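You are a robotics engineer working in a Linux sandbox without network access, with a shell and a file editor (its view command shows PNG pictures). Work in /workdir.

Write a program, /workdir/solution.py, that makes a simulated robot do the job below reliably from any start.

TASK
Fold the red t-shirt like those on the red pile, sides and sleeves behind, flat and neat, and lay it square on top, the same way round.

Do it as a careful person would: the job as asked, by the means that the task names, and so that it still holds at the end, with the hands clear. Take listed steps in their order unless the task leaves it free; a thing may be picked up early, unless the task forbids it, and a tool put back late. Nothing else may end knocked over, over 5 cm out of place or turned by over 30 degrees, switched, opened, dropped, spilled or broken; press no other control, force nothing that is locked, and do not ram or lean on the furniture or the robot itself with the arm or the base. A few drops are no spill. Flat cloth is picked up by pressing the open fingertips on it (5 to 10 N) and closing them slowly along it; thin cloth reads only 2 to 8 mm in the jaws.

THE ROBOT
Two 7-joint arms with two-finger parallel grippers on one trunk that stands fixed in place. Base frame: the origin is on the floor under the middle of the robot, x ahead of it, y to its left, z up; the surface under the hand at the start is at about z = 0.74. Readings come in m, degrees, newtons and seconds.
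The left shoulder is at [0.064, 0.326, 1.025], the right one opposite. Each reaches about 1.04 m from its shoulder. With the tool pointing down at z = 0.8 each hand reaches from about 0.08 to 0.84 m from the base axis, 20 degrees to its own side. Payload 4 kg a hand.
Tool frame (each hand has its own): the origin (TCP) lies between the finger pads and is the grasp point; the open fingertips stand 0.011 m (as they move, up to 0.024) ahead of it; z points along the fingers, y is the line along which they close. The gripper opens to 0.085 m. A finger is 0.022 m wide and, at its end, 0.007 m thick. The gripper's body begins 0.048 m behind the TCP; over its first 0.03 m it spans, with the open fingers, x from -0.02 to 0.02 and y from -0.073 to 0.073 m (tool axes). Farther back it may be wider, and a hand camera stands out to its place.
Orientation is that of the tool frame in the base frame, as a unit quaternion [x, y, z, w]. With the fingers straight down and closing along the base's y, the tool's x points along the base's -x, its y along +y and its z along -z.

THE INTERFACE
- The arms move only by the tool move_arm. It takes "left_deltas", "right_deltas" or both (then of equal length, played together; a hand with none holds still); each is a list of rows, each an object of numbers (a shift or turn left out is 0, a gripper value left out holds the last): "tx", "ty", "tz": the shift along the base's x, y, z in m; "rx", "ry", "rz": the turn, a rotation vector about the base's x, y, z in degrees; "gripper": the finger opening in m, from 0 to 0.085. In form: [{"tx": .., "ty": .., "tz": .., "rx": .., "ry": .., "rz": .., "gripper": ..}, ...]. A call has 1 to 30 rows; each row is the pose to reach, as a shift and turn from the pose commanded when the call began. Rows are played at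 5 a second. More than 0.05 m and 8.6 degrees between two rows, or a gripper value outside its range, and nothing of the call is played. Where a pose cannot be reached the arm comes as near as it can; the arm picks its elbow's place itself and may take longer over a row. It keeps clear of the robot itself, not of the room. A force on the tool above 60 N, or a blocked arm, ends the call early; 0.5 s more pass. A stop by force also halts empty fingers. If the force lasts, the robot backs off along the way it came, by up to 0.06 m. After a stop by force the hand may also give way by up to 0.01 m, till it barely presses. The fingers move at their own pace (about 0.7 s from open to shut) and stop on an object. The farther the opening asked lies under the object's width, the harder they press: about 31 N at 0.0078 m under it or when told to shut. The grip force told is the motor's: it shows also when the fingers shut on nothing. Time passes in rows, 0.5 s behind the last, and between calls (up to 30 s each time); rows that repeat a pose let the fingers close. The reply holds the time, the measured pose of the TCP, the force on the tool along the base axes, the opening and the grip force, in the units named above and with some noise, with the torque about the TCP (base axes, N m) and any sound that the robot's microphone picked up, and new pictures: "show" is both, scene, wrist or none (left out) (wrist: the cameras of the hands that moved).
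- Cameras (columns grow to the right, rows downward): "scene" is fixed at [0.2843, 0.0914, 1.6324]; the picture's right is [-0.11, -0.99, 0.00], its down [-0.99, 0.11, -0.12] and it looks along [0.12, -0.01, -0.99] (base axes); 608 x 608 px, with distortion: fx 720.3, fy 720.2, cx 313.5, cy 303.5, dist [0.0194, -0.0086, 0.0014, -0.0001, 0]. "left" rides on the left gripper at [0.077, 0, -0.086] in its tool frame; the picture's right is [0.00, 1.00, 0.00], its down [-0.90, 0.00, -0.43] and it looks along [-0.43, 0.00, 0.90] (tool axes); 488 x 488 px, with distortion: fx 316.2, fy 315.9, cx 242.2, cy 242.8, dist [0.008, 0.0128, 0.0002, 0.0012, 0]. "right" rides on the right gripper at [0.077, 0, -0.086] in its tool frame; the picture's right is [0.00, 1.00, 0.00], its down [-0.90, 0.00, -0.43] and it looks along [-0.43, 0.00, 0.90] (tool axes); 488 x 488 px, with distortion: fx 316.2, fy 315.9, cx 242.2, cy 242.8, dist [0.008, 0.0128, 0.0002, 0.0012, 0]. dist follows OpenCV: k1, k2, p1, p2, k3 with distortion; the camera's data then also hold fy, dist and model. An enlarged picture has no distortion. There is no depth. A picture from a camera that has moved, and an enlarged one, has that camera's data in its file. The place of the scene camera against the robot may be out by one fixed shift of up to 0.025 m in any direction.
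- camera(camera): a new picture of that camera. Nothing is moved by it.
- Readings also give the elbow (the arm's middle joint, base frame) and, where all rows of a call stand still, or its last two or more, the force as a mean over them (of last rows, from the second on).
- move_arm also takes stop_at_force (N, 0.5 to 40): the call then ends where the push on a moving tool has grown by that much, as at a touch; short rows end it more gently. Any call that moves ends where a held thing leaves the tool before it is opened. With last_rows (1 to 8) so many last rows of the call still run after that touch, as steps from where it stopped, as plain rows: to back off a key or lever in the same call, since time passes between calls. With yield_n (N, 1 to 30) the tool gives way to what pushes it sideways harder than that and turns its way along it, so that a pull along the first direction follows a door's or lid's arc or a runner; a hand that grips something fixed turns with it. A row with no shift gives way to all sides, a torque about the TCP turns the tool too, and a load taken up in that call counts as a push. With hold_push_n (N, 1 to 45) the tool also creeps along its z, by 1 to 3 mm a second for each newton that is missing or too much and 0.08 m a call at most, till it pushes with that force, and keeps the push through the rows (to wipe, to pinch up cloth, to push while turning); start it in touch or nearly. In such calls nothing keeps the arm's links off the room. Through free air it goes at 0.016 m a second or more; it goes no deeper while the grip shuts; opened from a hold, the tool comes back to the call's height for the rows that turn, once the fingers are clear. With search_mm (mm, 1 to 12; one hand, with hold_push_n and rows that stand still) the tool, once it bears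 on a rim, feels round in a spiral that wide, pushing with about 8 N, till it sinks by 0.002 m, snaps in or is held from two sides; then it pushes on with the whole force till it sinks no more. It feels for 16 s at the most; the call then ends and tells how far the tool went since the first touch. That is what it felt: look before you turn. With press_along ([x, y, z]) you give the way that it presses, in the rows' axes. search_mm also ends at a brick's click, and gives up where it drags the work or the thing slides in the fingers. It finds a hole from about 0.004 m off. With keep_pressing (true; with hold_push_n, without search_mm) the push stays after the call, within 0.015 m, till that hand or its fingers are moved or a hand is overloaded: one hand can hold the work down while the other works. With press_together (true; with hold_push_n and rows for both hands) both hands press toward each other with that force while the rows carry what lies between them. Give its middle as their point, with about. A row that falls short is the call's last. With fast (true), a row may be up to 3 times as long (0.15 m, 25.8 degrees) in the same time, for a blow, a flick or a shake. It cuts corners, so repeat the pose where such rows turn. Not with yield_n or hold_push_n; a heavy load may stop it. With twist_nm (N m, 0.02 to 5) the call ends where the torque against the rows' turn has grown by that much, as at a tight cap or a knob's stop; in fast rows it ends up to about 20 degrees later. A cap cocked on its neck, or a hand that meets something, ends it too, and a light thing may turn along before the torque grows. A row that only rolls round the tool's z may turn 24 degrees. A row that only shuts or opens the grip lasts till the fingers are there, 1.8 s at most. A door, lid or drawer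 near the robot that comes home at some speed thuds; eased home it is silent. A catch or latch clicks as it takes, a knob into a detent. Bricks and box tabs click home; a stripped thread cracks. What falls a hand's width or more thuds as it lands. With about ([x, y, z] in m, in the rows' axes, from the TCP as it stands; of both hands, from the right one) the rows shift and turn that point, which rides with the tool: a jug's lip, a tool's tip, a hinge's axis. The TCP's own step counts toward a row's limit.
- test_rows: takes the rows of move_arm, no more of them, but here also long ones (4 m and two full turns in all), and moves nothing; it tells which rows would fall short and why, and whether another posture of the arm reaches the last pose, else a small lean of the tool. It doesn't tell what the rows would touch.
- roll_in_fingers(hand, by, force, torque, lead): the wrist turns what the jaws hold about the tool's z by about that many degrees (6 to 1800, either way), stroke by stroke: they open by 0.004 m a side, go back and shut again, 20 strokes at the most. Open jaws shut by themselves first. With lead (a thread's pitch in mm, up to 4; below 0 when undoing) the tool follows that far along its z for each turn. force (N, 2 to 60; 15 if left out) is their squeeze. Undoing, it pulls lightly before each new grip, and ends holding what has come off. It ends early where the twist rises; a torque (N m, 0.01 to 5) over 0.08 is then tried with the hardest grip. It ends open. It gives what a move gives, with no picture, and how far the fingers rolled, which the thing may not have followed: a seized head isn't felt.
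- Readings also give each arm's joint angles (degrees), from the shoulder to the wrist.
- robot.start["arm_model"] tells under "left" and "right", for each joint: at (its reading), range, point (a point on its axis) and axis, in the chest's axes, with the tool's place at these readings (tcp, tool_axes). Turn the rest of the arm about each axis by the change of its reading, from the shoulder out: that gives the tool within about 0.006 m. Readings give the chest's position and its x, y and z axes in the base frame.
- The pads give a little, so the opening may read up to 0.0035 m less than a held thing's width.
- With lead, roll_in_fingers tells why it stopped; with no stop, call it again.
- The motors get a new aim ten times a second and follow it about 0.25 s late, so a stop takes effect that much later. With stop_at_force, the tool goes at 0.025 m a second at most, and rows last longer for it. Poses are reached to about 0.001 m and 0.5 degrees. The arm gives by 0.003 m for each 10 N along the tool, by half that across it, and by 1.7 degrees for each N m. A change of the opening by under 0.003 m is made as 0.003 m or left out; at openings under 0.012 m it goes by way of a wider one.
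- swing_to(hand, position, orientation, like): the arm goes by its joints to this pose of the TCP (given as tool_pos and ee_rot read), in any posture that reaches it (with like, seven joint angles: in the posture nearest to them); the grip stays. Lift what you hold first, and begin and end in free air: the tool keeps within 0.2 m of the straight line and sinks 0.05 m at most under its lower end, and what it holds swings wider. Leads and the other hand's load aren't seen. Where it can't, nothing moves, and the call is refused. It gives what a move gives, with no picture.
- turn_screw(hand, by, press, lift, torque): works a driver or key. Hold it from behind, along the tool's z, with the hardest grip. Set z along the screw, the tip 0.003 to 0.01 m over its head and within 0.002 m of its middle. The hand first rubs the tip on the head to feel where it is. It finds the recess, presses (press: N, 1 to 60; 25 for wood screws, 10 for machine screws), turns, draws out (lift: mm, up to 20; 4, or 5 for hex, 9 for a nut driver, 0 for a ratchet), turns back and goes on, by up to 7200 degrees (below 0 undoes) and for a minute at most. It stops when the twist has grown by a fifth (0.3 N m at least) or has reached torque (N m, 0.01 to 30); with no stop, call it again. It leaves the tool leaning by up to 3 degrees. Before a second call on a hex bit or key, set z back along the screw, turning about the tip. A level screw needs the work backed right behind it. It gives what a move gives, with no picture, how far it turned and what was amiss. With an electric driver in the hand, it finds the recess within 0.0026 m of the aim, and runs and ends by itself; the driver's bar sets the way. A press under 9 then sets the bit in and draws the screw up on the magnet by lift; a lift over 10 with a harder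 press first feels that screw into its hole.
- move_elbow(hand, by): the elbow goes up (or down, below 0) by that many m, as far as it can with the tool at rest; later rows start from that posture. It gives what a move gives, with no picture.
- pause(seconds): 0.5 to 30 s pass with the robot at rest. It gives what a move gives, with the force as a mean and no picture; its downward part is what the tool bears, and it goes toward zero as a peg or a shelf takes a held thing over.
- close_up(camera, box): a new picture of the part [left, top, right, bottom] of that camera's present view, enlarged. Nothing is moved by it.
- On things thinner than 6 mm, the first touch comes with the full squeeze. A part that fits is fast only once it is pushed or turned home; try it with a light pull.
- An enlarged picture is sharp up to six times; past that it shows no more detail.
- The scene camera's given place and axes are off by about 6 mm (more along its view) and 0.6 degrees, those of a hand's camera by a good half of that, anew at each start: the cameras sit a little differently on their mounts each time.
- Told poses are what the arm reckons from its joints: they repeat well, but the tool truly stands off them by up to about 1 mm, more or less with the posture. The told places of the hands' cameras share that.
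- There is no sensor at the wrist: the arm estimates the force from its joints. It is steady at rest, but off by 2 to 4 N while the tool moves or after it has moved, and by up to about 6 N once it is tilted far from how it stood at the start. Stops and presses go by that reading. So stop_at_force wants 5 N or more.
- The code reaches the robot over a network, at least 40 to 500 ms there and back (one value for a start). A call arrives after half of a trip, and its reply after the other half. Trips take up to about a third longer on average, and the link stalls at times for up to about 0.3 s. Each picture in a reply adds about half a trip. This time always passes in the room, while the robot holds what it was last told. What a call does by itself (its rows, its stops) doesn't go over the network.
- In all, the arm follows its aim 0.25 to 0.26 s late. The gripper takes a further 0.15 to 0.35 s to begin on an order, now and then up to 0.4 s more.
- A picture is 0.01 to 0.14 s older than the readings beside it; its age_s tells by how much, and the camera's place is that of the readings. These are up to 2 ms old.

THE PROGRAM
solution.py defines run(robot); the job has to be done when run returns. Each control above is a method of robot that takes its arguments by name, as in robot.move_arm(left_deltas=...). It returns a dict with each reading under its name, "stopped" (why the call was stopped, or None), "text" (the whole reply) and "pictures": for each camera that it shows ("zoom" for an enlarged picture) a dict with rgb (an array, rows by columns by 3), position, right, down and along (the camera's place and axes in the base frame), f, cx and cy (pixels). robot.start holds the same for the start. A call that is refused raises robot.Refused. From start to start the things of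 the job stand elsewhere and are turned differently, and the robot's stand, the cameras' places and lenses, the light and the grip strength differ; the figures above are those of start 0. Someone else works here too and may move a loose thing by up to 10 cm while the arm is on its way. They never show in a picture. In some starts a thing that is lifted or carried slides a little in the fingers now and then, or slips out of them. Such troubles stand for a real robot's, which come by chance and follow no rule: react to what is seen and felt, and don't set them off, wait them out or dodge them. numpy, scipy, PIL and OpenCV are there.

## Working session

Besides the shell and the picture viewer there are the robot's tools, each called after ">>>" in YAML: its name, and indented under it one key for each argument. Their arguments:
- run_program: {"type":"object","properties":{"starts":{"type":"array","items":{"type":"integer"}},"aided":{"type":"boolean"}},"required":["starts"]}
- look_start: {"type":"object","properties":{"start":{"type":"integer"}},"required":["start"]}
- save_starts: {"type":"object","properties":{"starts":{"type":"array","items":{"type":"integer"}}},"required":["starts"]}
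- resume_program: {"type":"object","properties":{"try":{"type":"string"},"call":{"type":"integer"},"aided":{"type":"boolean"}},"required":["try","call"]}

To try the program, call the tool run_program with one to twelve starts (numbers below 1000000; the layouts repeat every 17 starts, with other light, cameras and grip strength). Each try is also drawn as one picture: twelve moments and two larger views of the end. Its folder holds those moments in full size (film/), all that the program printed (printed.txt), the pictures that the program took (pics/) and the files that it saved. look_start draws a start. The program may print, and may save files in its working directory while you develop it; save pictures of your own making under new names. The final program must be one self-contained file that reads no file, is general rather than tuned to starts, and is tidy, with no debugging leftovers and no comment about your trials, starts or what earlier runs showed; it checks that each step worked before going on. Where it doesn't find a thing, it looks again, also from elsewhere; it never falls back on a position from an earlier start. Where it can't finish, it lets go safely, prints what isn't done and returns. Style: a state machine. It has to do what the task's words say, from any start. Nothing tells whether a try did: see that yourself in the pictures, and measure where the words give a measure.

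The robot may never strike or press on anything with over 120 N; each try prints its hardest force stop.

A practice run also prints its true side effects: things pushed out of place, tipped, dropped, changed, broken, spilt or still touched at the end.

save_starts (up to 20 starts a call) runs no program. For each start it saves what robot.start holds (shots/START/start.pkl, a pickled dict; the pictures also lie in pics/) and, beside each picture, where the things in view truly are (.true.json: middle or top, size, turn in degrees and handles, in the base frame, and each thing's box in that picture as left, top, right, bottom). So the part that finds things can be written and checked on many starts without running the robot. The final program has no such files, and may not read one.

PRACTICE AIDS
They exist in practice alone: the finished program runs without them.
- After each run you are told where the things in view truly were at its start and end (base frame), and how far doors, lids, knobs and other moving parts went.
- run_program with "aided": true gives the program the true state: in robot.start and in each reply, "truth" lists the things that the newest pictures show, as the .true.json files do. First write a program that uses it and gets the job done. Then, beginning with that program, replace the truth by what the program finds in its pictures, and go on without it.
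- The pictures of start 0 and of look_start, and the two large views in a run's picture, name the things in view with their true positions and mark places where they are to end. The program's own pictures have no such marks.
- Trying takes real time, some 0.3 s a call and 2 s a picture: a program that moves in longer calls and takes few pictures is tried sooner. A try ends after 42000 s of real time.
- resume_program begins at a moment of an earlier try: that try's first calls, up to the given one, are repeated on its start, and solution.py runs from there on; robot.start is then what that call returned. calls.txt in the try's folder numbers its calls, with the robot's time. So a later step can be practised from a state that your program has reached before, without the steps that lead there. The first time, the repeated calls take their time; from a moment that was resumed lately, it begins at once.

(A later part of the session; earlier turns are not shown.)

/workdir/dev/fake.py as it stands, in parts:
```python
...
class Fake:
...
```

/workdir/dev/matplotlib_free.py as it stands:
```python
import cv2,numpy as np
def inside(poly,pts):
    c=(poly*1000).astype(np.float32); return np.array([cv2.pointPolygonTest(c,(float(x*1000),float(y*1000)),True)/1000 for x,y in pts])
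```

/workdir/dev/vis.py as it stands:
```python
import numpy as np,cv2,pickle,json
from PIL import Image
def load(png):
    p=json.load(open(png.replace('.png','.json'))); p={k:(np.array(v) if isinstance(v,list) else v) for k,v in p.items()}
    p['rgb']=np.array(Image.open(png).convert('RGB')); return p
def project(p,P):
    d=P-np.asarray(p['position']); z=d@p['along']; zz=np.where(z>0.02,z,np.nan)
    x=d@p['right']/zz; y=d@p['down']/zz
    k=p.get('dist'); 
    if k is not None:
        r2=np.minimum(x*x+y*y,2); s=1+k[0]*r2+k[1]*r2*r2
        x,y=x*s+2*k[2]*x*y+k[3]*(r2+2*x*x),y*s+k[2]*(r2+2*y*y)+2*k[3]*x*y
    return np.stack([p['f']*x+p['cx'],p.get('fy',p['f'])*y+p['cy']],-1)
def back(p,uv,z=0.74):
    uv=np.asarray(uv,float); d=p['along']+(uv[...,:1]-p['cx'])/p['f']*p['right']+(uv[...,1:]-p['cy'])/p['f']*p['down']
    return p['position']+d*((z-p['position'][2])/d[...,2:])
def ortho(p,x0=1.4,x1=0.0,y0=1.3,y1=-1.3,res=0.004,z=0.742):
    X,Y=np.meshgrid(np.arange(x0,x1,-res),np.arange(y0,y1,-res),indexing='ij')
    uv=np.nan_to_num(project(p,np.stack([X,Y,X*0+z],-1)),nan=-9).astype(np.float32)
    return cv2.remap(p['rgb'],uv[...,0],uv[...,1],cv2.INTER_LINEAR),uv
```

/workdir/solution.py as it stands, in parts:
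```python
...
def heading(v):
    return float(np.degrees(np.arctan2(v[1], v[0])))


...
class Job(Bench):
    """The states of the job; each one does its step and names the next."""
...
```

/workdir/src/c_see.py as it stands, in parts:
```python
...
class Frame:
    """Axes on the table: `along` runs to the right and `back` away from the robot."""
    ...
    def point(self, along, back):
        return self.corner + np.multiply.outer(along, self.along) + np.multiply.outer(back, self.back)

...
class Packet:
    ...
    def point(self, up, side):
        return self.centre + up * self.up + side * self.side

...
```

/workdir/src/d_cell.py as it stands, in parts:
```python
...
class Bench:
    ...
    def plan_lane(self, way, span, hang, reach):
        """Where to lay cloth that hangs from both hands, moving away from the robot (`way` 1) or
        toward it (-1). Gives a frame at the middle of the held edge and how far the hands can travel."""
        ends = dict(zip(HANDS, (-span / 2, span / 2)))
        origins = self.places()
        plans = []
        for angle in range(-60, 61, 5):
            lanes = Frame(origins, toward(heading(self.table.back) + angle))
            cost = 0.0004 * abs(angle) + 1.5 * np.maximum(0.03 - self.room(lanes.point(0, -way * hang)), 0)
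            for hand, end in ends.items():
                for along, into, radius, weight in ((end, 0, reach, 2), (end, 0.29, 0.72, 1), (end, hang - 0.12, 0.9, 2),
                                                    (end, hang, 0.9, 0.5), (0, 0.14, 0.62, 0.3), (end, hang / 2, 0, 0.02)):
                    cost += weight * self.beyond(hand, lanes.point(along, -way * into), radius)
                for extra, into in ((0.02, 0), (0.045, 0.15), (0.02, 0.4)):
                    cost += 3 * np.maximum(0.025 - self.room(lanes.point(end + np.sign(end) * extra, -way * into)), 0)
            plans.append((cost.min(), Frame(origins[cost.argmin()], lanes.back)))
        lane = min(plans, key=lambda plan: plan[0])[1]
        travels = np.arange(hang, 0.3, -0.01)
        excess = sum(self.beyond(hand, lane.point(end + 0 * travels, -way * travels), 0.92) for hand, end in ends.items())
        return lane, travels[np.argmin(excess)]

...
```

```bash
cd /workdir; cat src/e_job.py; cat dev/wrap.py dev/cfg.py dev/build.sh
```

```text
# ---------------------------------------------------------------- the job

class Job(Bench):
    """The states of the job; each one does its step and names the next."""

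    def __init__(self, robot):
        super().__init__(robot)
        self.spot = None
        self.first = None
        self.by_corner = False
        self.tucked = False

    def survey(self):
        arms = self.arms
        sides = {"left": 0.36, "right": -0.36}
        for hand, y in sides.items():
            arms.swing(hand, Pose((0.4, y, 1.3), yaw=180, lean=20))
        pictures = []
        for x, lean in ((0.38, 12), (0.62, 35)):
            self.go({h: Pose((x, y, 1.3), 180, OPEN, lean) for h, y in sides.items()}, show="wrist")
            pictures += arms.pictures(HANDS)
        further = [("right", (0.4, -0.8)), ("right", (0.75, -0.7)), ("right", (0.2, -0.8)), ("left", (0.5, 0.0))]
        for _ in range(7):
            view = TopView(pictures, self.level, cell=0.004)
            blobs = view.blobs()
            cut = [blob.centre for blob in blobs[:2] if not blob.whole]
            if len(blobs) >= 2 and not cut:
                pile, shirt = sorted(blobs[:2], key=lambda blob: fit_packet(blob).misfit)
                self.table, left_seen = find_table(view, shirt.centre)
                if left_seen:
                    self.pile = fit_packet(pile)
                    self.measure_pile()
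                    self.spot = shirt.centre
                    return self.take_corner
                if self.table:
                    cut = [self.table.point(-0.05, 0.3)]
            if not cut and not further:
                break
            hand, place = ("left" if cut[0][1] > 0 else "right", cut[0]) if cut else further.pop(0)
            pictures += self.look({hand: np.array(place)})
        raise GiveUp("the table, the shirt and the pile were not all found")

    def measure_pile(self):
        pictures = self.look({"right": self.pile.centre}, height=0.45, left=self.aside("left"))
        view = TopView(pictures, self.level + 0.03, self.pile.centre - 0.36, self.pile.centre + 0.36, 0.002)
        blobs = view.blobs(self.table)
        if not blobs:
            raise Setback("the pile is not where it was")
        self.pile = fit_packet(min(blobs, key=lambda blob: norm(blob.centre - self.pile.centre)))

    def take_corner(self):
        """One hand takes the corner that stands out most from the crumpled shirt."""
        hand = "left" if self.beyond("left", self.spot, 0.86) == 0 else "right"
        pictures = self.look({hand: self.spot}, height=0.42, **{other(hand): self.aside(other(hand))})
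        heap = self.cloth(pictures, self.spot, height=0.006, cell=0.002)
        hidden = heap.view.sample(heap.view.grow(heap.view.seen, -0.015), heap.outline) < 0.5
        tip = heap.sharpest(5 * self.beyond(hand, heap.outline, 0.86) + hidden
                            + (self.table.margin(heap.outline) < 0.01) + (self.pile.distance(heap.outline) < 0.04))
        self.pinch({hand: heap.grip_for(tip, 0.032)}, opening=0.032, thick=0.008)
        self.first, self.by_corner = hand, True
        return self.take_opposite

    def take_opposite(self):
        """Hangs the shirt from one hand and lays out its lower end; the other hand takes the tip."""
        first, second = self.first, other(self.first)
        plans, tails = [], self.places()
        for angle in range(-45, 46, 15):
            way = toward(heading(self.table.along) + angle) * (-1 if first == "left" else 1)
            cost = (3 * self.beyond(first, tails, 0.76) + 3 * self.beyond(second, tails + 0.12 * way, 0.6)
                    + 3 * self.beyond(first, tails + 0.54 * way, 0.8) + 4 * np.maximum(0.14 - self.room(tails), 0)
                    + 4 * np.maximum(0.05 - self.room(tails + 0.54 * way), 0)
                    + 0.1 * norm(tails + 0.2 * way - [0.45, 0]) + 0.002 * abs(angle))
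            plans.append((cost.min(), tails[cost.argmin()], way))
        _, tail, way = min(plans, key=lambda plan: plan[0])
        self.go({first: [self.arms.pose[first].raised(0.1 * (self.arms.pos(first)[2] < self.level + 0.3)),
                         self.carrying(first, tail, 0.83, -way)]}, step=[0.05, 0.09], rest=2)
        self.go({first: self.carrying(first, tail + 0.54 * way, 0.3, -way)}, step=0.06)
        guess = tail + 0.1 * way
        strip = self.cloth(self.look({second: guess}, height=0.33), guess, reach=0.3)
        self.pinch_tip(second, strip.tip(-way)[0], -way)
        if self.by_corner:
            return self.lay_diagonal
        self.release([first])
        self.go({first: self.aside(first)})
        self.first, self.by_corner = second, True
        return self.take_opposite

    def lay_diagonal(self):
        """Held by opposite corners and laid down, the shirt shows its collar and one whole side."""
        self.spot = self.hang_and_lay(1, 0.68, 0.53, reach=0.76, drop=0.08)
        self.tucked = False
        return self.inspect

    def overview(self, hands=HANDS, backs=(0.16, -0.16), height=0.003):
        """The whole shirt, from several places above it."""
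        pictures = []
        for _ in range(3):
            for back in backs:
                middle = self.spot + back * self.table.back
                targets = ({hands[0]: middle} if len(hands) == 1 else
                           {"left": middle - 0.2 * self.table.along, "right": middle + 0.2 * self.table.along})
                pictures += self.look(targets, 0.48, **{hand: self.aside(hand) for hand in HANDS if hand not in hands})
            shirt = self.cloth(pictures, self.spot, reach=0.65, height=height)
            self.spot = shirt.centre
            if shirt.whole:
                break
        return shirt

    def sides(self, shirt):
        return [side for side in find_sides(shirt) if side.doubt < 0.011] if shirt.area > 0.12 else []

    def inspect(self):
        """Looks how the shirt lies, and takes it by what lies open."""
        shirt = self.overview()
        sides = self.sides(shirt)
        if not sides:
            return self.take_corner
        side = min(sides, key=lambda side: side.doubt + 0.001 * side.top.out @ self.table.back + 0.002 * (not side.foot))
        top, foot = side.top, side.foot
        face_up = shirt.print_area > 0.0005
        if self.tucked and face_up and foot and self.take_second_fold(shirt, top):
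            return self.tuck_second_side
        shoulder = shirt.edge(top.point((self.fold, 0.58)), top.up) - 0.022 * top.up
        if foot:
            hem = shirt.edge(foot.point((self.fold, 0.06)), -foot.up) + 0.02 * foot.up
        else:
            hem = side.corner + 0.022 * unit(shirt.points[norm(shirt.points - side.corner) < 0.04].mean(0) - side.corner)
        left, right = sorted((hem, shoulder), key=heading, reverse=True)
        self.pinch({"left": (left, right - left), "right": (right, left - right)})
        self.way = np.sign(top.out @ left_of(right - left)) * (1 if face_up else -1)
        self.tucked = face_up and foot is not None
        return self.lay_by_side

    def lay_by_side(self):
        """Held along a fold's line, the side hangs behind the body and is laid under it."""
        self.spot = self.hang_and_lay(self.way, self.hold, 0.53)
        return self.inspect

    def take_second_fold(self, shirt, top):
        """If the shirt lies flat with a true first fold, pinches both ends of the second fold's line."""
        rim = np.concatenate([Pattern.TOP, Pattern.FOOT, along_line((0.252, 0.22), (0.25, 0.38))])
        flat = top.refined(shirt, rim)
        ups = np.linspace(0.06, 0.6, 10)
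        edge = np.array([shirt.edge(flat.point((0, up)), -flat.out) for up in ups])
        slope, start = np.polyfit(ups, edge, 1)
        errors = (flat.origin - edge) @ flat.out - self.width / 2
        bow = norm(edge - start - ups[:, None] * slope).max()
        self.note("first fold", flat.misfit(shirt, rim).round(4), errors.round(3), bow.round(3))
        if flat.misfit(shirt, rim) > 0.006 or abs(errors[-1]) > 0.016 or abs(errors[0]) > 0.028 or bow > 0.012:
            return False
        self.up = unit(slope)
        self.out = flat.mirror * left_of(self.up)
        line = start + 0.33 * slope + (self.width + self.allowance) * self.out
        ends = [shirt.edge(line, way) - 0.021 * way for way in (self.up, -self.up)]
        left, right = sorted(ends, key=heading, reverse=True)
        self.spot = line - self.width / 2 * self.out
        self.pinch({"left": (left, right - left), "right": (right, left - right)})
        return True

    def tuck_second_side(self):
        """Lifts the fold's line until the side hangs behind it, and lays that under the body."""
        left, right = (self.arms.pose[hand].pos[:2] for hand in HANDS)
        span = self.span() + self.stretch

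        def poses(run, height):
            return self.abreast((left + right) / 2 + run * self.out, unit(right - left), span, height)
        self.tucked = False
        self.go(self.through(poses(-0.04, 0.08), poses(-0.13, 0.19), poses(-0.235, 0.245)), step=0.05, rest=1)
        self.go(self.through(poses(-0.1, 0.14), poses(-0.03, 0.055), poses(-0.012, 0.034)), step=0.04)
        self.release(HANDS)
        return self.fold_in_half

    def nearest_lay(self):
        """The place nearest to the pile at which both hands can lay the packet down."""
        pile = self.pile
        for shift in np.arange(self.least_shift, 0.8, 0.01):
            goal = pile.moved(shift * pile.side)
            if shift > 0.04:
                goal = goal.moved(max(0.02 - self.table.local(goal.corners())[1].min(), 0) * goal.up)
            far, near = (goal.point(way * goal.length / 2, goal.width / 2 - 0.018) for way in (1, -1))
            if self.beyond("left", far, 1.0) + self.beyond("left", near, 0.9) < 0.002:
                break
        return (pile if shift < 0.04 else goal), goal

    def fold_in_half(self):
        """Lifts the strip by its half line, turns it and lays it down with the collar's half on top."""
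        arms = self.arms
        self.measure_pile()
        pile = self.pile
        hand = min(HANDS, key=lambda hand: arms[hand].radius(self.spot))
        shirt = self.overview([hand], backs=(-0.1, 0.06), height=0.006)
        strip = fit_packet(shirt, self.up)
        self.note("strip", strip.width.round(3), strip.length.round(3), round(strip.misfit, 4))
        line = strip.point(strip.length / 2 - self.length, 0)
        turn = wrap(heading(pile.up) - heading(strip.up))
        self.pinch({hand: (shirt.edge(line, way) - 0.018 * way, -way) for hand, way in zip(HANDS, (strip.side, -strip.side))},
                   thick=0.006, yaws={"left": heading(strip.up) + 90, "right": arms["right"].yaw_for(line) - turn / 2})
        span = self.span() + 0.006
        middle = (arms.pos("left") + arms.pos("right"))[:2] / 2
        goal, first = self.nearest_lay()
        self.laid = goal
        floor = 0.04 * (pile.distance(goal.centre) < 0.12)
        start, end = first.point(goal.length / 2, 0), goal.point(0.015 - goal.length / 2, 0)

        def poses(place, height, share=1.0):
            return self.abreast(place, toward(heading(strip.up) - 90 + share * turn), span, height)
        self.go(self.through(poses(middle, 0.12, 0), poses(middle, 0.42, 0),
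                             *(poses(middle + k * (start - middle), 0.42 + floor, k) for k in (0.25, 0.5, 0.75, 1))),
                step=0.07, rest=3)
        last = poses(end, floor + 0.04)
        last["left"] = last["left"].raised(-floor * (pile.distance(last["left"].pos) > 0.03))
        self.go(self.through(poses(start - 0.03 * goal.up, floor + 0.37), poses(end + 0.03 * goal.up, floor + 0.07), last),
                step=0.045)
        self.release(HANDS)
        return self.check if goal is pile else self.carry_to_pile

    def drag(self, start, end):
        over = self.pile.distance(start) < 0
        self.pinch({"right": (start, self.pile.side)}, thick=0.012 + 0.04 * over)
        pull = self.pile.side
        self.go({"right": [self.carrying("right", start + 0.02 * unit(end - start), 0.09, pull),
                           self.carrying("right", end + 0.02 * unit(start - end), 0.09, pull),
                           self.carrying("right", end, 0.082, pull)]}, step=0.03)
        self.release(["right"])

    def carry_to_pile(self):
        """Takes the packet by its right side and draws it onto the pile."""
        pile, laid = self.pile, self.laid
        self.snap(laid.centre)
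        side = 0.018 - pile.width / 2
        if self.variant == 1:
            self.drag(laid.point(-0.02, side), pile.point(-0.02, side))
        else:
            half = laid.moved((pile.centre - laid.centre) / 2)
            self.drag(laid.point(-0.155, side), half.point(-0.155, side))
            self.snap(laid.centre)
            self.drag(laid.point(0.11, side), pile.point(0.11, side))
            self.snap(laid.centre)
            self.drag(half.point(-0.155, side), pile.point(-0.155, side))
        return self.check

    def check(self):
        self.snap(self.pile.centre)
        return None


# ================= development wrapper
import pickle, time, traceback, os
class Tap:
    def __init__(s,robot,n=0):
        s.r=robot; s.start=robot.start; s.Refused=robot.Refused; s.n=n; s.t0=time.time(); s.f=open('log.txt','a'); s.truth=[]; s.last=robot.start; s.job=None
    def log(s,*a): print(*a,file=s.f,flush=True)
    def __getattr__(s,name):
        f=getattr(s.r,name)
        def call(**kw):
            extra=False
            if name=='move_arm' and kw.get('show','none')=='none' and min(s.last['left_width'],s.last['right_width'])<0.02 and FILM: kw['show']='scene'
            try: rep=f(**kw)
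            except s.Refused as e: s.log('REFUSED',name,e); raise
            s.n+=1
            if 'left_width' in rep: s.last=rep
            r=s.last; rows=len(kw.get('left_deltas') or kw.get('right_deltas') or [])
            hs=[h for h in HANDS if h+'_deltas' in kw or kw.get('hand')==h]
            s.log(f"{s.n} {rep.get('time_s',0):.1f}s/{time.time()-s.t0:.0f} {name[:4]}{rows}{'F' if 'stop_at_force' in kw else ''}",*[f"{h[0]}{np.round(r[h+'_tool_pos'],4).tolist()} w{r[h+'_width']*1000:.1f} F{r[h+'_contact_force']} g{r[h+'_grip_force']:.0f} J{np.round(r[h+'_joint angles']).astype(int).tolist()}".replace(', ',',') for h in hs],(rep.get('stopped') or '')[:70],*[l[:150] for l in rep.get('text','').split('\n') if 'reach' in l or 'short' in l or 'sound' in l])
            if 'truth' in rep and rep.get('pictures'):
                t=rep['truth']; t=t['things'] if isinstance(t,dict) else t
                s.truth.append((s.n,t))
                for x in t:
                    if x['name']=='red t-shirt': s.log('      T',f"neck{x['neck']} own{x['own_corners']} top{x['top_z']} open{x['lies_open']}".replace(', ',','))
            return rep
        return call
def snapshot(job,state,n):
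    d={k:v for k,v in vars(job).items() if k!='arms'}
    a={k:v for k,v in vars(job.arms).items() if k!='robot'}
    def enc(v):
        if isinstance(v,(Pose,Arm,Frame,Packet,Pattern)): return ('@',type(v).__name__,{k:enc(x) for k,x in vars(v).items()})
        if isinstance(v,dict): return {k:enc(x) for k,x in v.items() if k not in('pictures','truth')}
        if isinstance(v,(Blob,TopView)) or callable(v): return None
        return v
    pickle.dump((enc(d),enc(a),state,n),open(f'state_{n:03d}_{state}.pkl','wb'))
def restore(job,path,tap):
    def dec(v):
        if isinstance(v,tuple) and len(v)==3 and isinstance(v[0],str) and v[0]=='@':
            o=object.__new__(globals()[v[1]]); vars(o).update({k:dec(x) for k,x in v[2].items()}); return o
        if isinstance(v,dict): return {k:dec(x) for k,x in v.items()}
        return v
    d,a,state,n=pickle.load(open(path,'rb'))
    vars(job).update(dec(d)); vars(job.arms).update(dec(a)); tap.n=n
    return state
def dump_view(view,name,marks=(),blob=None):
    im=np.clip(np.dstack([view.grey*(1-view.red*.9),view.grey*(1-view.red*.9),view.grey*(1+2.2*view.red)])*1.15,0,255).astype(np.uint8)
    if blob is not None:
        ij=np.round((blob.outline-view.low)/view.cell).astype(int); im[ij[::3,0],ij[::3,1]]=(255,255,0)
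    for m in marks:
        i,j=np.round((np.asarray(m)-view.low)/view.cell).astype(int); cv2.circle(im,(int(j),int(i)),2,(0,255,0),-1)
    cv2.imwrite(name,im[::-1,::-1])
def run(robot):
    tap=Tap(robot)
    if RESUME:
        tap.start=pickle.load(open('/workdir/shots/0/start.pkl','rb'))
    job=Job(tap); state='survey'
    if RESUME: state=restore(job,RESUME,tap); state=RESUME_STATE or state
    k=int(os.getcwd().split('start')[-1].split('_')[0]) if 'start' in os.getcwd() else 0
    configure(job,k)
    cloth=job.cloth
    def cloth2(pictures,near,*a,**kw):
        pickle.dump((pictures,near,a,kw),open(f'look_{tap.n:03d}.pkl','wb'))
        b=cloth(pictures,near,*a,**kw); return b
    job.cloth=cloth2
    pinch=job.pinch
    def pinch2(places,*a,**kw):
        tap.log('   pinch',{h:(np.round(p[0],3).tolist(),round(heading(p[1]))) for h,p in places.items()},kw); return pinch(places,*a,**kw)
    tension=job.tension
    def tension2():
        t=tension(); tap.log('   tension',round(t,1),'span',round(norm(job.arms.pos('left')-job.arms.pos('right')),3)); return t
    job.tension=tension2
    sides=job.sides
    def sides2(shirt):
        out=sides(shirt); al=find_sides(shirt)
        tap.log('   sides',[(round(1000*float(x.doubt),1),bool(x.foot),round(heading(x.top.up)),round(heading(x.top.out))) for x in al[:3]],'print',round(shirt.print_area,4),'area',round(shirt.area,3))
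        return out
    job.sides=sides2
    job.note=lambda *a: tap.log('  ',*a)
    def snap(c):
        pics=job.look({'right':c},height=0.42,left=job.aside('left')); pickle.dump((pics,c,(),{'height':0.05}),open(f'look_{tap.n:03d}.pkl','wb'))
    job.snap=snap
    lane=job.plan_lane
    def lane2(*a):
        l,t=lane(*a); tap.log('   lane',a,l.corner.round(3),round(heading(l.back)),'travel',round(t,2)); return l,t
    job.plan_lane=lane2
    job.pinch=pinch2
    try:
        count={}
        while state and state!=STOP_AT:
            count[state]=count.get(state,0)+1
            if count[state]>LIMIT.get(state,3): print('too often',state); break
            tap.log('==',state); snapshot(job,state,tap.n)
            try: nxt=getattr(job,state)()
            except Setback as e:
                tap.log('SETBACK',e); print('setback in',state,e)
                if not RECOVER: break
                nxt=job.after_setback(e)
            if state=='survey': tap.log('table',job.table.corner.round(3),round(heading(job.table.back),1),round(job.table.depth,3),'pile',job.pile.centre.round(3),round(heading(job.pile.up)-90,1),round(job.pile.width,3),round(job.pile.length,3))
            state=nxt and nxt.__name__
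        if state: snapshot(job,state,tap.n)
    except Exception as e:
        tap.log(traceback.format_exc()); print('error in',state,repr(e)[:100])
    pickle.dump(tap.truth,open('truth.pkl','wb'))
RESUME=None; RESUME_STATE=None; STOP_AT=None; RECOVER=False; FILM=True; LIMIT={'take_corner':2,'lay_by_side':4,'inspect':6}
def configure(job,k):
    job.fold=0.141; job.width=0.278; job.allowance=0.006; job.length=0.366; job.stretch=0.008; job.hold=0.622
    job.pace=0.055; job.least_shift={13:0.2,9:0.32,3:0.2}.get(k,0); job.variant=2 if k in (13,4) else 1
#!/bin/sh
cd /workdir; cat src/[a-e]*.py dev/wrap.py dev/cfg.py > solution.py; python3 -m py_compile solution.py; rm -rf __pycache__
```

```bash
cd /workdir; cat dev/fake.py; cat dev/fit.py dev/ov.py; ls runs | tail -20; ls runs/007_start0 | head -50
```

```text
"""crude stand-in robot: PBD sheet without self-collision, painter's renderer"""
import numpy as np, cv2, pickle, sys, os
from scipy.spatial.transform import Rotation as R
from scipy import sparse
from matplotlib_free import inside
class Refused(Exception): pass
LAY={3:((0.21,0.6),0,(0.536,-0.39,-96),(0.41,0.039)),0:((0.206,0.695),0,(0.555,-0.39,-90),(0.426,0.16)),1:((0.36,0.748),0,(0.704,-0.206,-108),(0.609,0.198)),2:((0.258,0.25),0,(0.589,-0.77,-73),(0.509,-0.376)),4:((0.207,0.30),0,(0.491,-0.733,-97),(0.413,-0.352)),5:((0.212,0.70),0,(0.488,-0.279,-97),(0.486,0.143)),7:((0.255,1.05),0,(0.525,-0.012,-68),(0.56,0.465)),9:((0.254,0.555),0,(0.52,-0.54,-96),(0.499,-0.104)),10:((0.358,0.448),0,(0.685,-0.65,-70),(0.592,-0.201)),11:((0.21,0.697),0,(0.488,-0.253,-106),(0.451,0.17)),13:((0.21,0.41),0,(0.497,-0.558,-96),(0.424,-0.223)),14:((0.306,0.495),0,(0.575,-0.49,-68),(0.59,-0.126)),15:((0.784,0.141),-45,(0.26,-0.743,-122),(0.516,-0.534))}
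HALF=np.array([(0,0),(0.23,0),(0.23,0.41),(0.26,0.395),(0.345,0.52),(0.21,0.625),(0.072,0.68),(0,0.667)])
if os.path.exists('/workdir/dev/half.npy'): HALF=np.load('/workdir/dev/half.npy')
class Fake:
    Refused=Refused
    def __init__(s,k):
        st=pickle.load(open('/workdir/shots/0/start.pkl','rb')); s.start=st; s.t=0
        c,a,s.pile,heap=LAY[k]; s.c=np.array(c); a=np.radians(a); s.b=np.array([np.cos(a),np.sin(a)]); s.a=np.array([s.b[1],-s.b[0]])
        s.P={h:np.array(st[h+'_tool_pos']) for h in('left','right')}; s.R={h:R.from_quat(st[h+'_ee_rot']) for h in s.P}; s.G={h:0.085 for h in s.P}; s.held={h:None for h in s.P}
        from scipy.spatial import Delaunay
        poly=np.vstack([HALF,(HALF*[-1,1])[-2:0:-1]]); pts=[]
        for p,q in zip(poly,np.roll(poly,-1,0)):
            n=max(1,int(round(np.linalg.norm(q-p)/0.035))); pts+=[p+(q-p)*i/n for i in range(n)]
        g=np.array([(x+0.0175*(j%2),y) for j,y in enumerate(np.arange(0.03,0.8,0.03)) for x in np.arange(-0.525,0.5,0.035)])
        U=np.vstack([pts,g[inside(poly,g)>0.018]]); T=Delaunay(U).simplices; s.T=T[inside(poly,U[T].mean(1))>0.002]; s.U=U
        E=np.unique(np.sort(np.vstack([s.T[:,[0,1]],s.T[:,[1,2]],s.T[:,[0,2]]]),1),axis=0); s.L=np.linalg.norm(U[E[:,0]]-U[E[:,1]],axis=1)
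        n=len(U); s.A=sparse.csr_matrix((np.r_[np.ones(len(E)),-np.ones(len(E))],(np.r_[np.arange(len(E)),np.arange(len(E))],np.r_[E[:,0],E[:,1]])),(len(E),n)); s.K=(s.A.T@s.A).toarray(); s.inv={}
        r=U-[0,0.5]; d=np.linalg.norm(r,axis=1); th=np.arctan2(r[:,1],r[:,0])
        s.X=np.c_[heap[0]+0.1-d*0.35+0.02*np.sin(d*30),heap[1]+0.2*d*np.sin(3*th),0.745+0.12*d*(1+np.cos(3*th))*.5]; d=np.linalg.norm(U-[0.23*(1 if k%2 else -1),0],axis=1); s.X=np.c_[heap[0]-0.13+0.3*d+0.01*np.sin(40*d),heap[1]+0.13*np.minimum(d*3,1)*np.sin(9*U[:,0]+7*U[:,1]),0.745+0.02*d*(1+np.cos(20*U[:,0]))]; s.V=s.X*0; s.layer=np.zeros(n); s.awake=0; s.clock=0
    def floor(s,X):
        o=X[:,:2]-s.c; on=(o@s.b>0)&(o@s.a>0)&(X[:,2]>0.70); p=s.pilelocal(X[:,:2]); onp=(np.abs(p[:,0])<0.186)&(np.abs(p[:,1])<0.143)
        return np.where(onp,0.781,np.where(on,0.742,0.0))
    def pilelocal(s,xy):
        a=np.radians(s.pile[2]+90); u=np.array([np.cos(a),np.sin(a)]); o=xy-s.pile[:2]; return np.stack([o@u,o@[-u[1],u[0]]],-1)
    def step(s,dt):
        pins={}
        for h,v in s.held.items():
            if v is not None:
                for i,o in zip(*v): pins[i]=s.P[h]+s.R[h].apply([0,0,0.02])+o
        s.awake=1.0 if pins else s.awake-dt
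        if s.awake<=0: return
        key=tuple(sorted(pins)); m=0.004; w=np.zeros(len(s.X)); w[list(key)]=50
        if key not in s.inv: s.inv={key:np.linalg.inv(s.K+np.diag(m+w))}
        tgt=s.X*0
        for i,p in pins.items(): tgt[i]=p
        s.V*=0.9; s.V[:,2]-=9.8*dt; Y=s.X+s.V*dt; X=Y.copy(); fl=s.floor(s.X); lam=X*0
        for it in range(14):
            D=s.A@X; D*=(s.L/np.maximum(np.linalg.norm(D,axis=1),1e-9))[:,None]
            X=s.inv[key]@(s.A.T@D+m*(Y+lam)+w[:,None]*tgt)
            n=np.maximum(lam[:,2]+(fl-X[:,2]),0); t=lam[:,:2]-(X-s.X)[:,:2]; tn=np.linalg.norm(t,axis=1); lam=np.c_[t*np.minimum(1,0.6*n/np.maximum(tn,1e-9))[:,None],n]
        X[:,2]=np.maximum(X[:,2],fl); s.V=(X-s.X)/dt; s.X=X; s.clock+=dt; s.layer[X[:,2]>fl+0.015]=s.clock
    def reply(s,show=(),stopped=None):
        r={'time_s':s.t,'stopped':stopped,'text':'','pictures':{h:s.render(h) for h in show}}
        for h in s.P: r.update({h+'_tool_pos':s.P[h].tolist(),h+'_ee_rot':s.R[h].as_quat().tolist(),h+'_width':max(s.G[h],0.004 if s.held[h] else 0),h+'_contact_force':[0,0,0],h+'_grip_force':0,h+'_joint angles':[0]})
        return r
    def render(s,h):
        p=dict(position=s.P[h]+s.R[h].apply([0.077,0,-0.086]),right=s.R[h].apply([0,1,0]),down=s.R[h].apply([-0.903,0,-0.43]),along=s.R[h].apply([-0.43,0,0.903]),f=316.,cx=243.,cy=243.)
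        u,v=np.meshgrid((np.arange(488)-243)/316,(np.arange(488)-243)/316); d=p['along']+u[...,None]*p['right']+v[...,None]*p['down']
        def hit(z): return (p['position']+d*((z-p['position'][2])/np.minimum(d[...,2:],-1e-3)))[...,:2]
        im=np.zeros((488,488,3),np.uint8)+np.uint8([90,62,55]); o=hit(0.74)-s.c; im[(o@s.b>0)&(o@s.a>0)&(o@s.a<1.5)]=(170,165,150); im[(o@s.b>0.78)]=(215,215,215)
        for z in(0.75,0.765,0.779):
            q=s.pilelocal(hit(z)); im[(np.abs(q[...,0])<0.172)&(np.abs(q[...,1])<0.136)&(q[...,0]<np.interp(np.abs(q[...,1]),[0,0.072,0.136],[0.158,0.172,0.145]))]=(140,58,50)
        im[(np.abs(q[...,0]+0.02)<0.03)&(np.abs(q[...,1])<0.06)]=(200,190,170)
        o=s.X-p['position']; z=o@p['along']; uv=np.c_[o@p['right'],o@p['down']]/np.maximum(z,1e-3)[:,None]*316+243
        N=np.cross(s.X[s.T[:,1]]-s.X[s.T[:,0]],s.X[s.T[:,2]]-s.X[s.T[:,0]]); C=s.U[s.T].mean(1)
        for i in np.argsort(s.layer[s.T].mean(1)+s.X[s.T,2].mean(1)):
            t=s.T[i]
            if z[t].min()<0.03: continue
            front=N[i]@o[t[0]]<0; pr=front and abs(C[i,0])<0.06 and abs(C[i,1]-0.475)<0.03
            cv2.fillConvexPoly(im,np.round(uv[t]*8).astype(np.int32),(200,190,170) if pr else (140,58,50),shift=3)
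        p['rgb']=im; return p
    def swing_to(s,hand,position,orientation,like=None):
        s.P[hand]=np.array(position); s.R[hand]=R.from_quat(orientation); s.t+=7; return s.reply()
    def camera(s,camera): return s.reply([camera])
    def pause(s,seconds):
        for i in range(int(seconds*50)): s.step(0.02)
        s.t+=seconds; return s.reply()
    def move_arm(s,left_deltas=None,right_deltas=None,show='none',fast=False,stop_at_force=None,**kw):
        D={h:d for h,d in(('left',left_deltas),('right',right_deltas)) if d}; assert len({len(d) for d in D.values()})==1; n=len(next(iter(D.values()))); assert n<=30
        W={h:[(s.P[h],s.R[h],s.G[h])]+[(s.P[h]+[r['tx'],r['ty'],r['tz']],R.from_rotvec([r['rx'],r['ry'],r['rz']],degrees=True)*s.R[h],r['gripper']) for r in d] for h,d in D.items()}
        for h,w in W.items():
            for a,b in zip(w,w[1:]):
                if np.linalg.norm(a[0]-b[0])>(0.15 if fast else 0.05) or np.degrees((a[1]*b[1].inv()).magnitude())>(25.8 if fast else 8.6): raise Refused('row too long')
                sh=np.array([0.06,0.33 if h=='left' else -0.33,1.025])
                if np.linalg.norm(b[0]-b[1].apply([0,0,0.31])-sh)>0.733: print('   OUT OF REACH',h,b[0].round(2))
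        stop=None
        for k in range(n):
            for i in range(1,11):
                for h,w in W.items(): s.P[h]=w[k][0]+(w[k+1][0]-w[k][0])*i/10; s.R[h]=w[k+1][1]
                s.step(0.02)
                if stop_at_force:
                    for h in W:
                        z=s.R[h].apply([0,0,1]); tip=s.P[h]+z*(np.sqrt(0.0578**2-(s.G[h]/2-0.0054)**2)-0.0333)
                        if tip[2]-0.011*np.hypot(*z[:2])<s.floor(tip[None])[0]: stop='push'
                    if all(s.held.values()) and np.linalg.norm(s.P['left']-s.P['right'])>np.linalg.norm(s.U[s.held['left'][0][0]]-s.U[s.held['right'][0][0]]): stop='push'
                if stop: break
            s.t+=0.2
            if stop: break
            if np.linalg.norm(s.P['left']-s.P['right'])<0.16: print('   HANDS CLOSE',s.P['left'].round(2),s.P['right'].round(2))
            for h,w in W.items():
                g=w[k+1][2]
                if g==0 and s.G[h]>0:
                    tip=s.P[h]+s.R[h].apply([0,0,0.02]); d=np.linalg.norm((s.X-tip)[:,:2],axis=1)+(np.abs(s.X[:,2]-tip[2])>0.08); i=np.argsort(d)[:1]; i=i[d[i]<0.03]
                    if len(i): s.held[h]=(list(i),[np.zeros(3)])
                if g>0.01: s.held[h]=None
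                s.G[h]=g
        for i in range(30): s.step(0.02)
        s.t+=0.7
        return s.reply(list(D) if show in('wrist','both') else (),stop)
if __name__=='__main__':
    src=open('/workdir/solution.py').read()
    for k in map(int,sys.argv[1:]):
        d=f'/tmp/fake_start{k}'; os.system(f'rm -rf {d}; mkdir {d}'); os.chdir(d); g={}; exec(compile(src,'/workdir/solution.py','exec'),g); f=Fake(k); g['run'](f); print(k,'done',round(f.t))
"""usage: fit.py out.png cols cell run:look ..."""
import sys,os,time,glob
sys.path.insert(0,'/workdir/dev')
from ortho import *
def job_of(run):
    d=pickle.load(open(sorted(glob.glob(run+'/state_*'))[2],'rb'))[0]
    def dec(v):
        o=object.__new__(globals()[v[1]]); vars(o).update(v[2]); return o
    return dec(d['table']),dec(d['pile'])
def blob_of(run,n):
    pics,near,a,kw=pickle.load(open(f'{run}/look_{n:03d}.pkl','rb')); table,pile=job_of(run)
    view=TopView(pics,0.743,near-0.6,near+0.6,0.003)
    return pics,near,view.blobs(table,pile.distance(view.xy)<0.025,least=0.0006)[0]
if __name__=='__main__':
  out,cols,cell=sys.argv[1],int(sys.argv[2]),float(sys.argv[3]); ims=[]
  for a in sys.argv[4:]:
    r,n=a.split(':'); run='/workdir/runs/'+r.replace('_','_start'); n=int(n)
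    pics,near,b=blob_of(run,n); t=time.time(); sides=find_sides(b); t=time.time()-t
    im,px=ortho(pics,(b.outline.min(0)+b.outline.max(0))/2,(0.38,0.42),cell,0.743,1.35)
    print(a,f'{t:.1f}s area {b.area:.3f} print {b.print_area:.4f}',[(round(1000*s.doubt,1),round(1000*s.top.misfit(b,Pattern.TOP),1),s.foot and round(1000*s.foot.misfit(b,Pattern.FOOT),1)) for s in sides[:3]])
    for s,c in zip(sides[:2][::-1],((255,128,0),(0,255,0))):
        for q in s.top.point(np.vstack([Pattern.TOP,Pattern.ARM])): cv2.circle(im,px(q),1,c,-1)
        if s.foot:
            for q in s.foot.point(Pattern.FOOT): cv2.circle(im,px(q),1,c,-1)
        if s.corner is not None: cv2.circle(im,px(s.corner),5,c,1)
    cv2.putText(im,a,(4,14),0,.45,(0,255,255),1); ims.append(im)
  h=min(i.shape[0] for i in ims); w=min(i.shape[1] for i in ims); ims=[i[:h,:w] for i in ims]
  while len(ims)%cols: ims.append(ims[0]*0)
  cv2.imwrite(out,np.vstack([np.hstack(ims[i:i+cols]) for i in range(0,len(ims),cols)]))
"""usage: ov.py out.png cols half cell run:look ..."""
import sys,os
sys.path.insert(0,'/workdir/dev')
from ortho import *
out,cols,half,cell=sys.argv[1],int(sys.argv[2]),float(sys.argv[3]),float(sys.argv[4])
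ims=[]
for a in sys.argv[5:]:
    r,n=a.split(':'); run='/workdir/runs/'+r.replace('_','_start'); n=int(n)
    pics,near,_,kw=pickle.load(open(f'{run}/look_{n:03d}.pkl','rb'))
    near=near+np.array(eval(os.environ.get("OFF","[0,0]")))
    im,px=ortho(pics,near,half,cell,0.743+(kw.get('height',0.003)-0.003),1.35)
    try:
        t=truth_at(run,n)['red t-shirt'][0]; mark(im,px,t)
    except Exception as e: pass
    cv2.drawMarker(im,px(near),(255,0,255),0,8)
    cv2.putText(im,f'{a} {np.round(near,2)}',(4,14),0,.45,(0,255,255),1); ims.append(im)
h=min(i.shape[0] for i in ims); w=min(i.shape[1] for i in ims); ims=[i[:h,:w] for i in ims]
while len(ims)%cols: ims.append(ims[0]*0)
cv2.imwrite(out,np.vstack([np.hstack(ims[i:i+cols]) for i in range(0,len(ims),cols)]))
006_start13
006_start14
006_start2
006_start3
006_start4
006_start5
006_start7
006_start9
007_start0
007_start1
007_start10
007_start11
007_start12
007_start13
007_start14
007_start2
007_start3
007_start4
007_start5
007_start9
calls.txt
film
film.png
log.txt
look_006.pkl
look_012.pkl
look_013.pkl
look_020.pkl
look_021.pkl
look_029.pkl
pics
printed.txt
solution.py
state_000_survey.pkl
state_005_take_corner.pkl
state_009_take_opposite.pkl
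state_016_take_sleeve.pkl
state_024_lay_out.pkl
state_027_inspect.pkl
state_033_tuck_near_side.pkl
state_036_tuck_near_side.pkl
truth.pkl
view_006.png
view_012.png
view_013.png
view_020.png
view_021.png
view_029.png
```

View /workdir/start0/pics/000_scene.png

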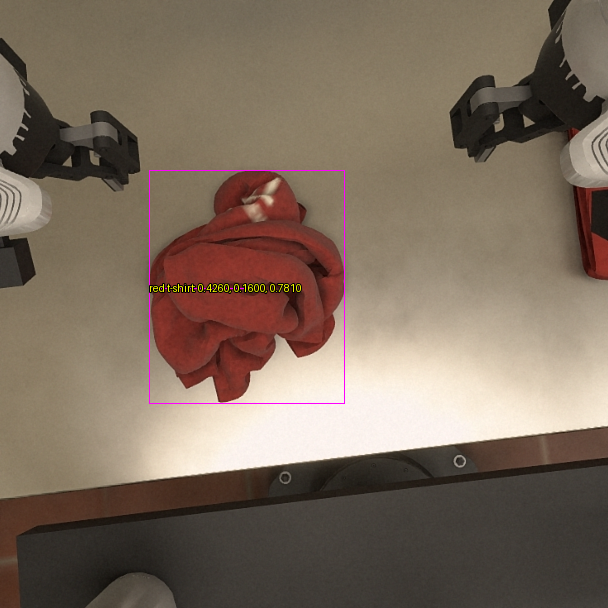

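```bash
cd /workdir; python3 - <<'E'
import re
s=open('dev/fake.py').read()
s=s.replace("    def floor(s,X):","""    def flat(s,c,ang):
        a=np.radians(ang); up=np.array([np.cos(a),np.sin(a)]); out=np.array([up[1],-up[0]])
        s.X=np.c_[c+s.U[:,:1]*out+(s.U[:,1:]-0.34)*up,np.full(len(s.U),0.742)]; s.V=s.X*0; s.layer[:]=0; s.awake=0
    def floor(s,X):""")
s=s.replace("f=Fake(k); g['run'](f)","""f=Fake(k)
        if os.environ.get('FLAT'):
            old=g['Job'].take_corner
            def take_corner(job,f=f):
                lane,_=job.plan_lane(1,0.62,0.53,0.85); job.spot=lane.point(0,-0.2); f.flat(job.spot,g['heading'](lane.along)); return job.inspect
            g['Job'].take_corner=take_corner
            g['Job'].sides=lambda job,shirt:[s for s in g['find_sides'](shirt) if s.doubt<0.02]
        g['run'](f)""")
open('dev/fake.py','w').write(s)
E
ls dev/half.npy; sh dev/build.sh; time FLAT=1 OMP_NUM_THREADS=1 python3 dev/fake.py 0 13; grep -v '^[0-9]' /tmp/fake_start0/log.txt | cut -c1-220
```

```text
dev/half.npy
0 done 97
13 done 174
== survey
table [0.206 0.694] 0.0 0.776 pile [ 0.554 -0.39 ] -90.0 0.275 0.348
== take_corner
   lane (1, 0.62, 0.53, 0.85) [0.806 0.199] 0 travel 0.53
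== inspect
   sides [(1.0, True, -90, 0), (1.0, True, -90, -180), (13.3, True, -70, -160)] print 0.0076 area 0.357
   pinch {'left': ([0.465, 0.521], -90), 'right': ([0.466, -0.094], 90)} {}
== lay_by_side
   lane (np.float64(-1.0), 0.622, 0.53, 0.85) [0.326 0.139] 0 travel 0.53
   tension 0.0 span 0.622
== inspect
   sides [(1.4, True, -89, 1), (15.2, True, 116, 26), (17.0, False, -68, -158)] print 0.0075 area 0.275
   first fold 0.0009 [0.011 0.013 0.008 0.004 0.002 0.003 0.004 0.008 0.01  0.017] 0.008
   pinch {'left': ([0.584, 0.458], -89), 'right': ([0.597, -0.155], 91)} {}
== lay_by_side
   lane (np.float64(1.0), 0.622, 0.53, 0.85) [0.806 0.199] 0 travel 0.53
   tension 0.0 span 0.622
== inspect
   sides [(2.7, True, -89, -179), (15.6, True, 65, 155), (17.1, True, -110, -20)] print 0.0074 area 0.273
   first fold 0.0016 [ 0.014  0.02   0.014  0.007  0.001 -0.003 -0.003 -0.007 -0.004 -0.005] 0.006
   pinch {'left': ([0.553, 0.508], -92), 'right': ([0.528, -0.098], 88)} {}
== tuck_second_side
== fold_in_half
   strip 0.28 0.676 0.0082
   pinch {'left': ([0.799, 0.211], 178), 'right': ([0.551, 0.221], -2)} {'thick': 0.006, 'yaws': {'left': -2.2190374938865602, 'right': 175.32848720109052}}
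== check
real	0m26.541s
user	0m25.657s
sys	0m0.516s
```

```bash
cd /workdir; grep -v '^[0-9]' /tmp/fake_start13/log.txt | cut -c1-220; cat dev/ortho.py; cat > /tmp/lanes.py <<'E'
import sys,pickle,glob
sys.path.insert(0,'/workdir/dev')
exec(open('/workdir/solution.py').read())
class R: start=pickle.load(open('/workdir/shots/0/start.pkl','rb'))
for k in (0,1,2,3,4,5,9,10,11,12,13,14):
    d=pickle.load(open(sorted(glob.glob(f'/workdir/runs/007_start{k}/state_*'))[2],'rb'))[0]
    def dec(v):
        o=object.__new__(globals()[v[1]]); vars(o).update(v[2]); return o
    j=Job(R); j.table=dec(d['table']); j.pile=dec(d['pile'])
    out=[]
    for a in ((1,0.68,0.53,0.76),(1,0.622,0.53,0.85),(-1,0.622,0.53,0.85)):
        l,t=j.plan_lane(*a); out.append((l.corner.round(2).tolist(),round(heading(l.back)),round(float(t),2)))
    print(k,j.table.corner.round(2),round(heading(j.table.back)),round(j.table.depth,2),j.pile.centre.round(2),out)
E
python3 /tmp/lanes.py
```

```text
== survey
table [0.21  0.407] 0.0 0.776 pile [ 0.496 -0.557] -96.0 0.274 0.348
== take_corner
   lane (1, 0.62, 0.53, 0.85) [0.87  0.002] 0 travel 0.53
== inspect
   sides [(0.9, True, -90, -180), (0.9, True, -90, 0), (13.3, True, -70, -160)] print 0.0076 area 0.357
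   pinch {'left': ([0.529, 0.324], -90), 'right': ([0.53, -0.291], 90)} {}
== lay_by_side
   lane (np.float64(-1.0), 0.622, 0.53, 0.85) [0.345 0.002] 0 travel 0.53
   tension 0.0 span 0.622
== inspect
   sides [(1.3, True, -90, 0), (16.2, True, -70, -160), (16.3, True, 113, 23)] print 0.0075 area 0.28
   first fold 0.0008 [0.017 0.017 0.014 0.011 0.01  0.01  0.01  0.013 0.013 0.019] 0.006
   pinch {'left': ([0.618, 0.312], -90), 'right': ([0.617, -0.3], 90)} {}
== lay_by_side
   lane (np.float64(1.0), 0.622, 0.53, 0.85) [0.87  0.002] 0 travel 0.53
   tension 0.0 span 0.621
== inspect
   sides [(7.9, False, -91, 179), (17.6, True, -111, -21), (18.8, True, 106, 16)] print 0.0076 area 0.255
   pinch {'left': ([0.535, 0.286], -82), 'right': ([0.614, -0.293], 98)} {}
== lay_by_side
   lane (np.float64(-1.0), 0.622, 0.53, 0.85) [0.345 0.002] 0 travel 0.53
   tension 0.0 span 0.596
   tension 0.0 span 0.597
   tension 0.0 span 0.597
== inspect
   sides [(6.9, True, -97, -7), (11.1, True, -160, 110), (13.1, False, -100, 170)] print 0.0076 area 0.312
   pinch {'left': ([0.708, 0.275], -98), 'right': ([0.622, -0.328], 82)} {}
== lay_by_side
   lane (np.float64(1.0), 0.622, 0.53, 0.85) [0.87  0.002] 0 travel 0.53
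   tension 0.0 span 0.619
== inspect
   sides [(4.4, True, -90, 180), (17.0, True, -110, -20), (21.1, True, 111, 21)] print 0.0076 area 0.268
   first fold 0.001 [ 0.01   0.014  0.008  0.002 -0.001 -0.001 -0.001 -0.     0.003  0.006] 0.007
   pinch {'left': ([0.613, 0.313], -91), 'right': ([0.601, -0.295], 89)} {}
== tuck_second_side
== fold_in_half
   strip 0.284 0.684 0.0075
   pinch {'left': ([0.878, 0.009], 177), 'right': ([0.627, 0.021], -3)} {'thick': 0.006, 'yaws': {'left': -2.863881782331916, 'right': 163.07485043124643}}
== carry_to_pile
   pinch {'right': ([0.35, -0.461], 84)} {'thick': np.float64(0.052000000000000005)}
   pinch {'right': ([0.614, -0.489], 84)} {'thick': np.float64(0.052000000000000005)}
   pinch {'right': ([0.34, -0.561], 84)} {'thick': np.float64(0.052000000000000005)}
== check
import sys,pickle,glob,numpy as np,cv2
exec(open('/workdir/src/a_head.py').read()+open('/workdir/src/c_see.py').read())
sys.path.insert(0,'/workdir/dev')
from vis import load
def ortho(pics,c,half,cell,z,gain=1.6):
    hx,hy=(half,half) if np.isscalar(half) else half
    X,Y=np.meshgrid(np.arange(c[0]+hx,c[0]-hx,-cell),np.arange(c[1]+hy,c[1]-hy,-cell),indexing='ij'); P=np.dstack([X,Y,X*0+z]); acc=0; ws=0
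    for p in pics:
        uv=project(p,P).astype(np.float32); w=cv2.remap(past_fingers(p).astype(np.float32),uv,None,cv2.INTER_LINEAR); ray=P-p['position']; w=(w*(ray[...,2]**2/norm(ray)**3)**2)**3
        acc=acc+cv2.remap(p['rgb'],uv,None,cv2.INTER_CUBIC)*w[...,None]; ws=ws+w
    im=np.ascontiguousarray(np.clip(acc/(ws[...,None]+1e-20)*gain,0,255).astype(np.uint8)[...,::-1])
    px=lambda q:(int(round((c[1]+hy-q[1])/cell)),int(round((c[0]+hx-q[0])/cell)))
    return im,px
def truth_at(run,n):
    out={}
    for k,t in pickle.load(open(f'{run}/truth.pkl','rb')):
        if k<=n:
            for x in t: out.setdefault(x['name'],{})[x['centre'][2]>0.76 if 'fold' in x['name'] else 0]=x
    return out
def mark(im,px,t):
    for nm,q in zip('H0 H1 S0 S1 N'.split(),t['own_corners']+[t['neck']]):
        cv2.circle(im,px(q),3,(0,255,0),-1); cv2.putText(im,nm,px(q),0,0.45,(255,255,0),1)
0 [0.21 0.69] 0 0.77 [ 0.55 -0.39] [([0.79, 0.18], 0, 0.5), ([0.81, 0.2], 0, 0.53), ([0.31, 0.15], 0, 0.53)]
1 [0.36 0.75] 0 0.78 [ 0.7  -0.21] [([0.81, -0.13], 0, 0.49), ([0.9, -0.05], 0, 0.53), ([0.39, -0.09], 0, 0.53)]
2 [0.25 0.25] 0 0.78 [ 0.59 -0.77] [([0.79, -0.19], 0, 0.51), ([0.82, -0.12], 5, 0.52), ([0.31, -0.14], 0, 0.53)]
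3 [0.21 0.65] 0 0.78 [ 0.53 -0.39] [([0.79, 0.18], 0, 0.51), ([0.81, 0.2], 0, 0.53), ([0.31, 0.14], 0, 0.53)]
4 [0.2 0.3] 0 0.77 [ 0.49 -0.73] [([0.79, -0.18], 0, 0.5), ([0.8, -0.19], 0, 0.53), ([0.31, -0.15], 0, 0.53)]
5 [0.21 0.7 ] 0 0.78 [ 0.49 -0.28] [([0.79, -0.19], 0, 0.51), ([0.81, -0.2], 0, 0.53), ([0.31, -0.14], 0, 0.53)]
9 [0.26 0.56] 0 0.77 [ 0.52 -0.54] [([0.81, 0.13], 0, 0.49), ([0.82, 0.12], -5, 0.52), ([0.31, 0.14], 0, 0.53)]
10 [0.36 0.45] 0 0.78 [ 0.68 -0.66] [([0.82, 0.0], 0, 0.48), ([0.91, 0.0], 0, 0.53), ([0.39, -0.0], 0, 0.53)]
11 [0.21 0.7 ] 0 0.78 [ 0.49 -0.26] [([0.8, -0.19], 0, 0.51), ([0.81, -0.19], 0, 0.52), ([0.32, -0.14], 0, 0.53)]
12 [0.21 0.5 ] 0 0.78 [ 0.49 -0.45] [([0.76, -0.28], 0, 0.49), ([0.82, 0.09], -5, 0.5), ([0.34, 0.08], 0, 0.53)]
13 [0.22 0.4 ] 0 0.76 [ 0.5  -0.56] [([0.82, -0.02], 0, 0.47), ([0.86, -0.07], 0, 0.52), ([0.34, 0.01], 0, 0.53)]
14 [0.3 0.5] 0 0.78 [ 0.57 -0.49] [([0.81, 0.1], 0, 0.48), ([0.86, 0.08], -5, 0.53), ([0.33, 0.1], 0, 0.53)]
```

```bash
cd /workdir; python3 - <<'E'
s=open('src/d_cell.py').read()
s=s.replace("""            plans.append((cost.min(), Frame(origins[cost.argmin()], lanes.back)))""","""            cost += 3 * np.maximum(span / 2 + 0.1 - (self.pile.centre - origins) @ lanes.along, 0)
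            plans.append((cost.min(), Frame(origins[cost.argmin()], lanes.back)))""")
open('src/d_cell.py','w').write(s)
E
sh dev/build.sh; python3 /tmp/lanes.py
```

```text
0 [0.21 0.69] 0 0.77 [ 0.55 -0.39] [([0.79, 0.18], 0, 0.5), ([0.81, 0.2], 0, 0.53), ([0.31, 0.15], 0, 0.53)]
1 [0.36 0.75] 0 0.78 [ 0.7  -0.21] [([0.79, 0.33], 0, 0.52), ([0.85, 0.32], 0, 0.53), ([0.39, 0.29], 0, 0.53)]
2 [0.25 0.25] 0 0.78 [ 0.59 -0.77] [([0.79, -0.19], 0, 0.51), ([0.82, -0.12], 5, 0.52), ([0.31, -0.14], 0, 0.53)]
3 [0.21 0.65] 0 0.78 [ 0.53 -0.39] [([0.79, 0.18], 0, 0.51), ([0.81, 0.2], 0, 0.53), ([0.31, 0.14], 0, 0.53)]
4 [0.2 0.3] 0 0.77 [ 0.49 -0.73] [([0.79, -0.18], 0, 0.5), ([0.8, -0.19], 0, 0.53), ([0.31, -0.15], 0, 0.53)]
5 [0.21 0.7 ] 0 0.78 [ 0.49 -0.28] [([0.77, 0.26], 0, 0.49), ([0.81, 0.23], 0, 0.53), ([0.27, 0.25], 0, 0.53)]
9 [0.26 0.56] 0 0.77 [ 0.52 -0.54] [([0.81, 0.13], 0, 0.49), ([0.82, 0.12], -5, 0.52), ([0.31, 0.14], 0, 0.53)]
10 [0.36 0.45] 0 0.78 [ 0.68 -0.66] [([0.82, 0.0], 0, 0.48), ([0.91, 0.0], 0, 0.53), ([0.39, -0.0], 0, 0.53)]
11 [0.21 0.7 ] 0 0.78 [ 0.49 -0.26] [([0.75, 0.26], -5, 0.45), ([0.81, 0.26], 0, 0.53), ([0.27, 0.29], 0, 0.53)]
12 [0.21 0.5 ] 0 0.78 [ 0.49 -0.45] [([0.82, 0.08], 0, 0.48), ([0.82, 0.09], -5, 0.5), ([0.34, 0.08], 0, 0.53)]
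13 [0.22 0.4 ] 0 0.76 [ 0.5  -0.56] [([0.82, -0.02], 0, 0.47), ([0.86, -0.07], 0, 0.52), ([0.34, 0.01], 0, 0.53)]
14 [0.3 0.5] 0 0.78 [ 0.57 -0.49] [([0.81, 0.1], 0, 0.48), ([0.86, 0.08], -5, 0.53), ([0.33, 0.1], 0, 0.53)]
```

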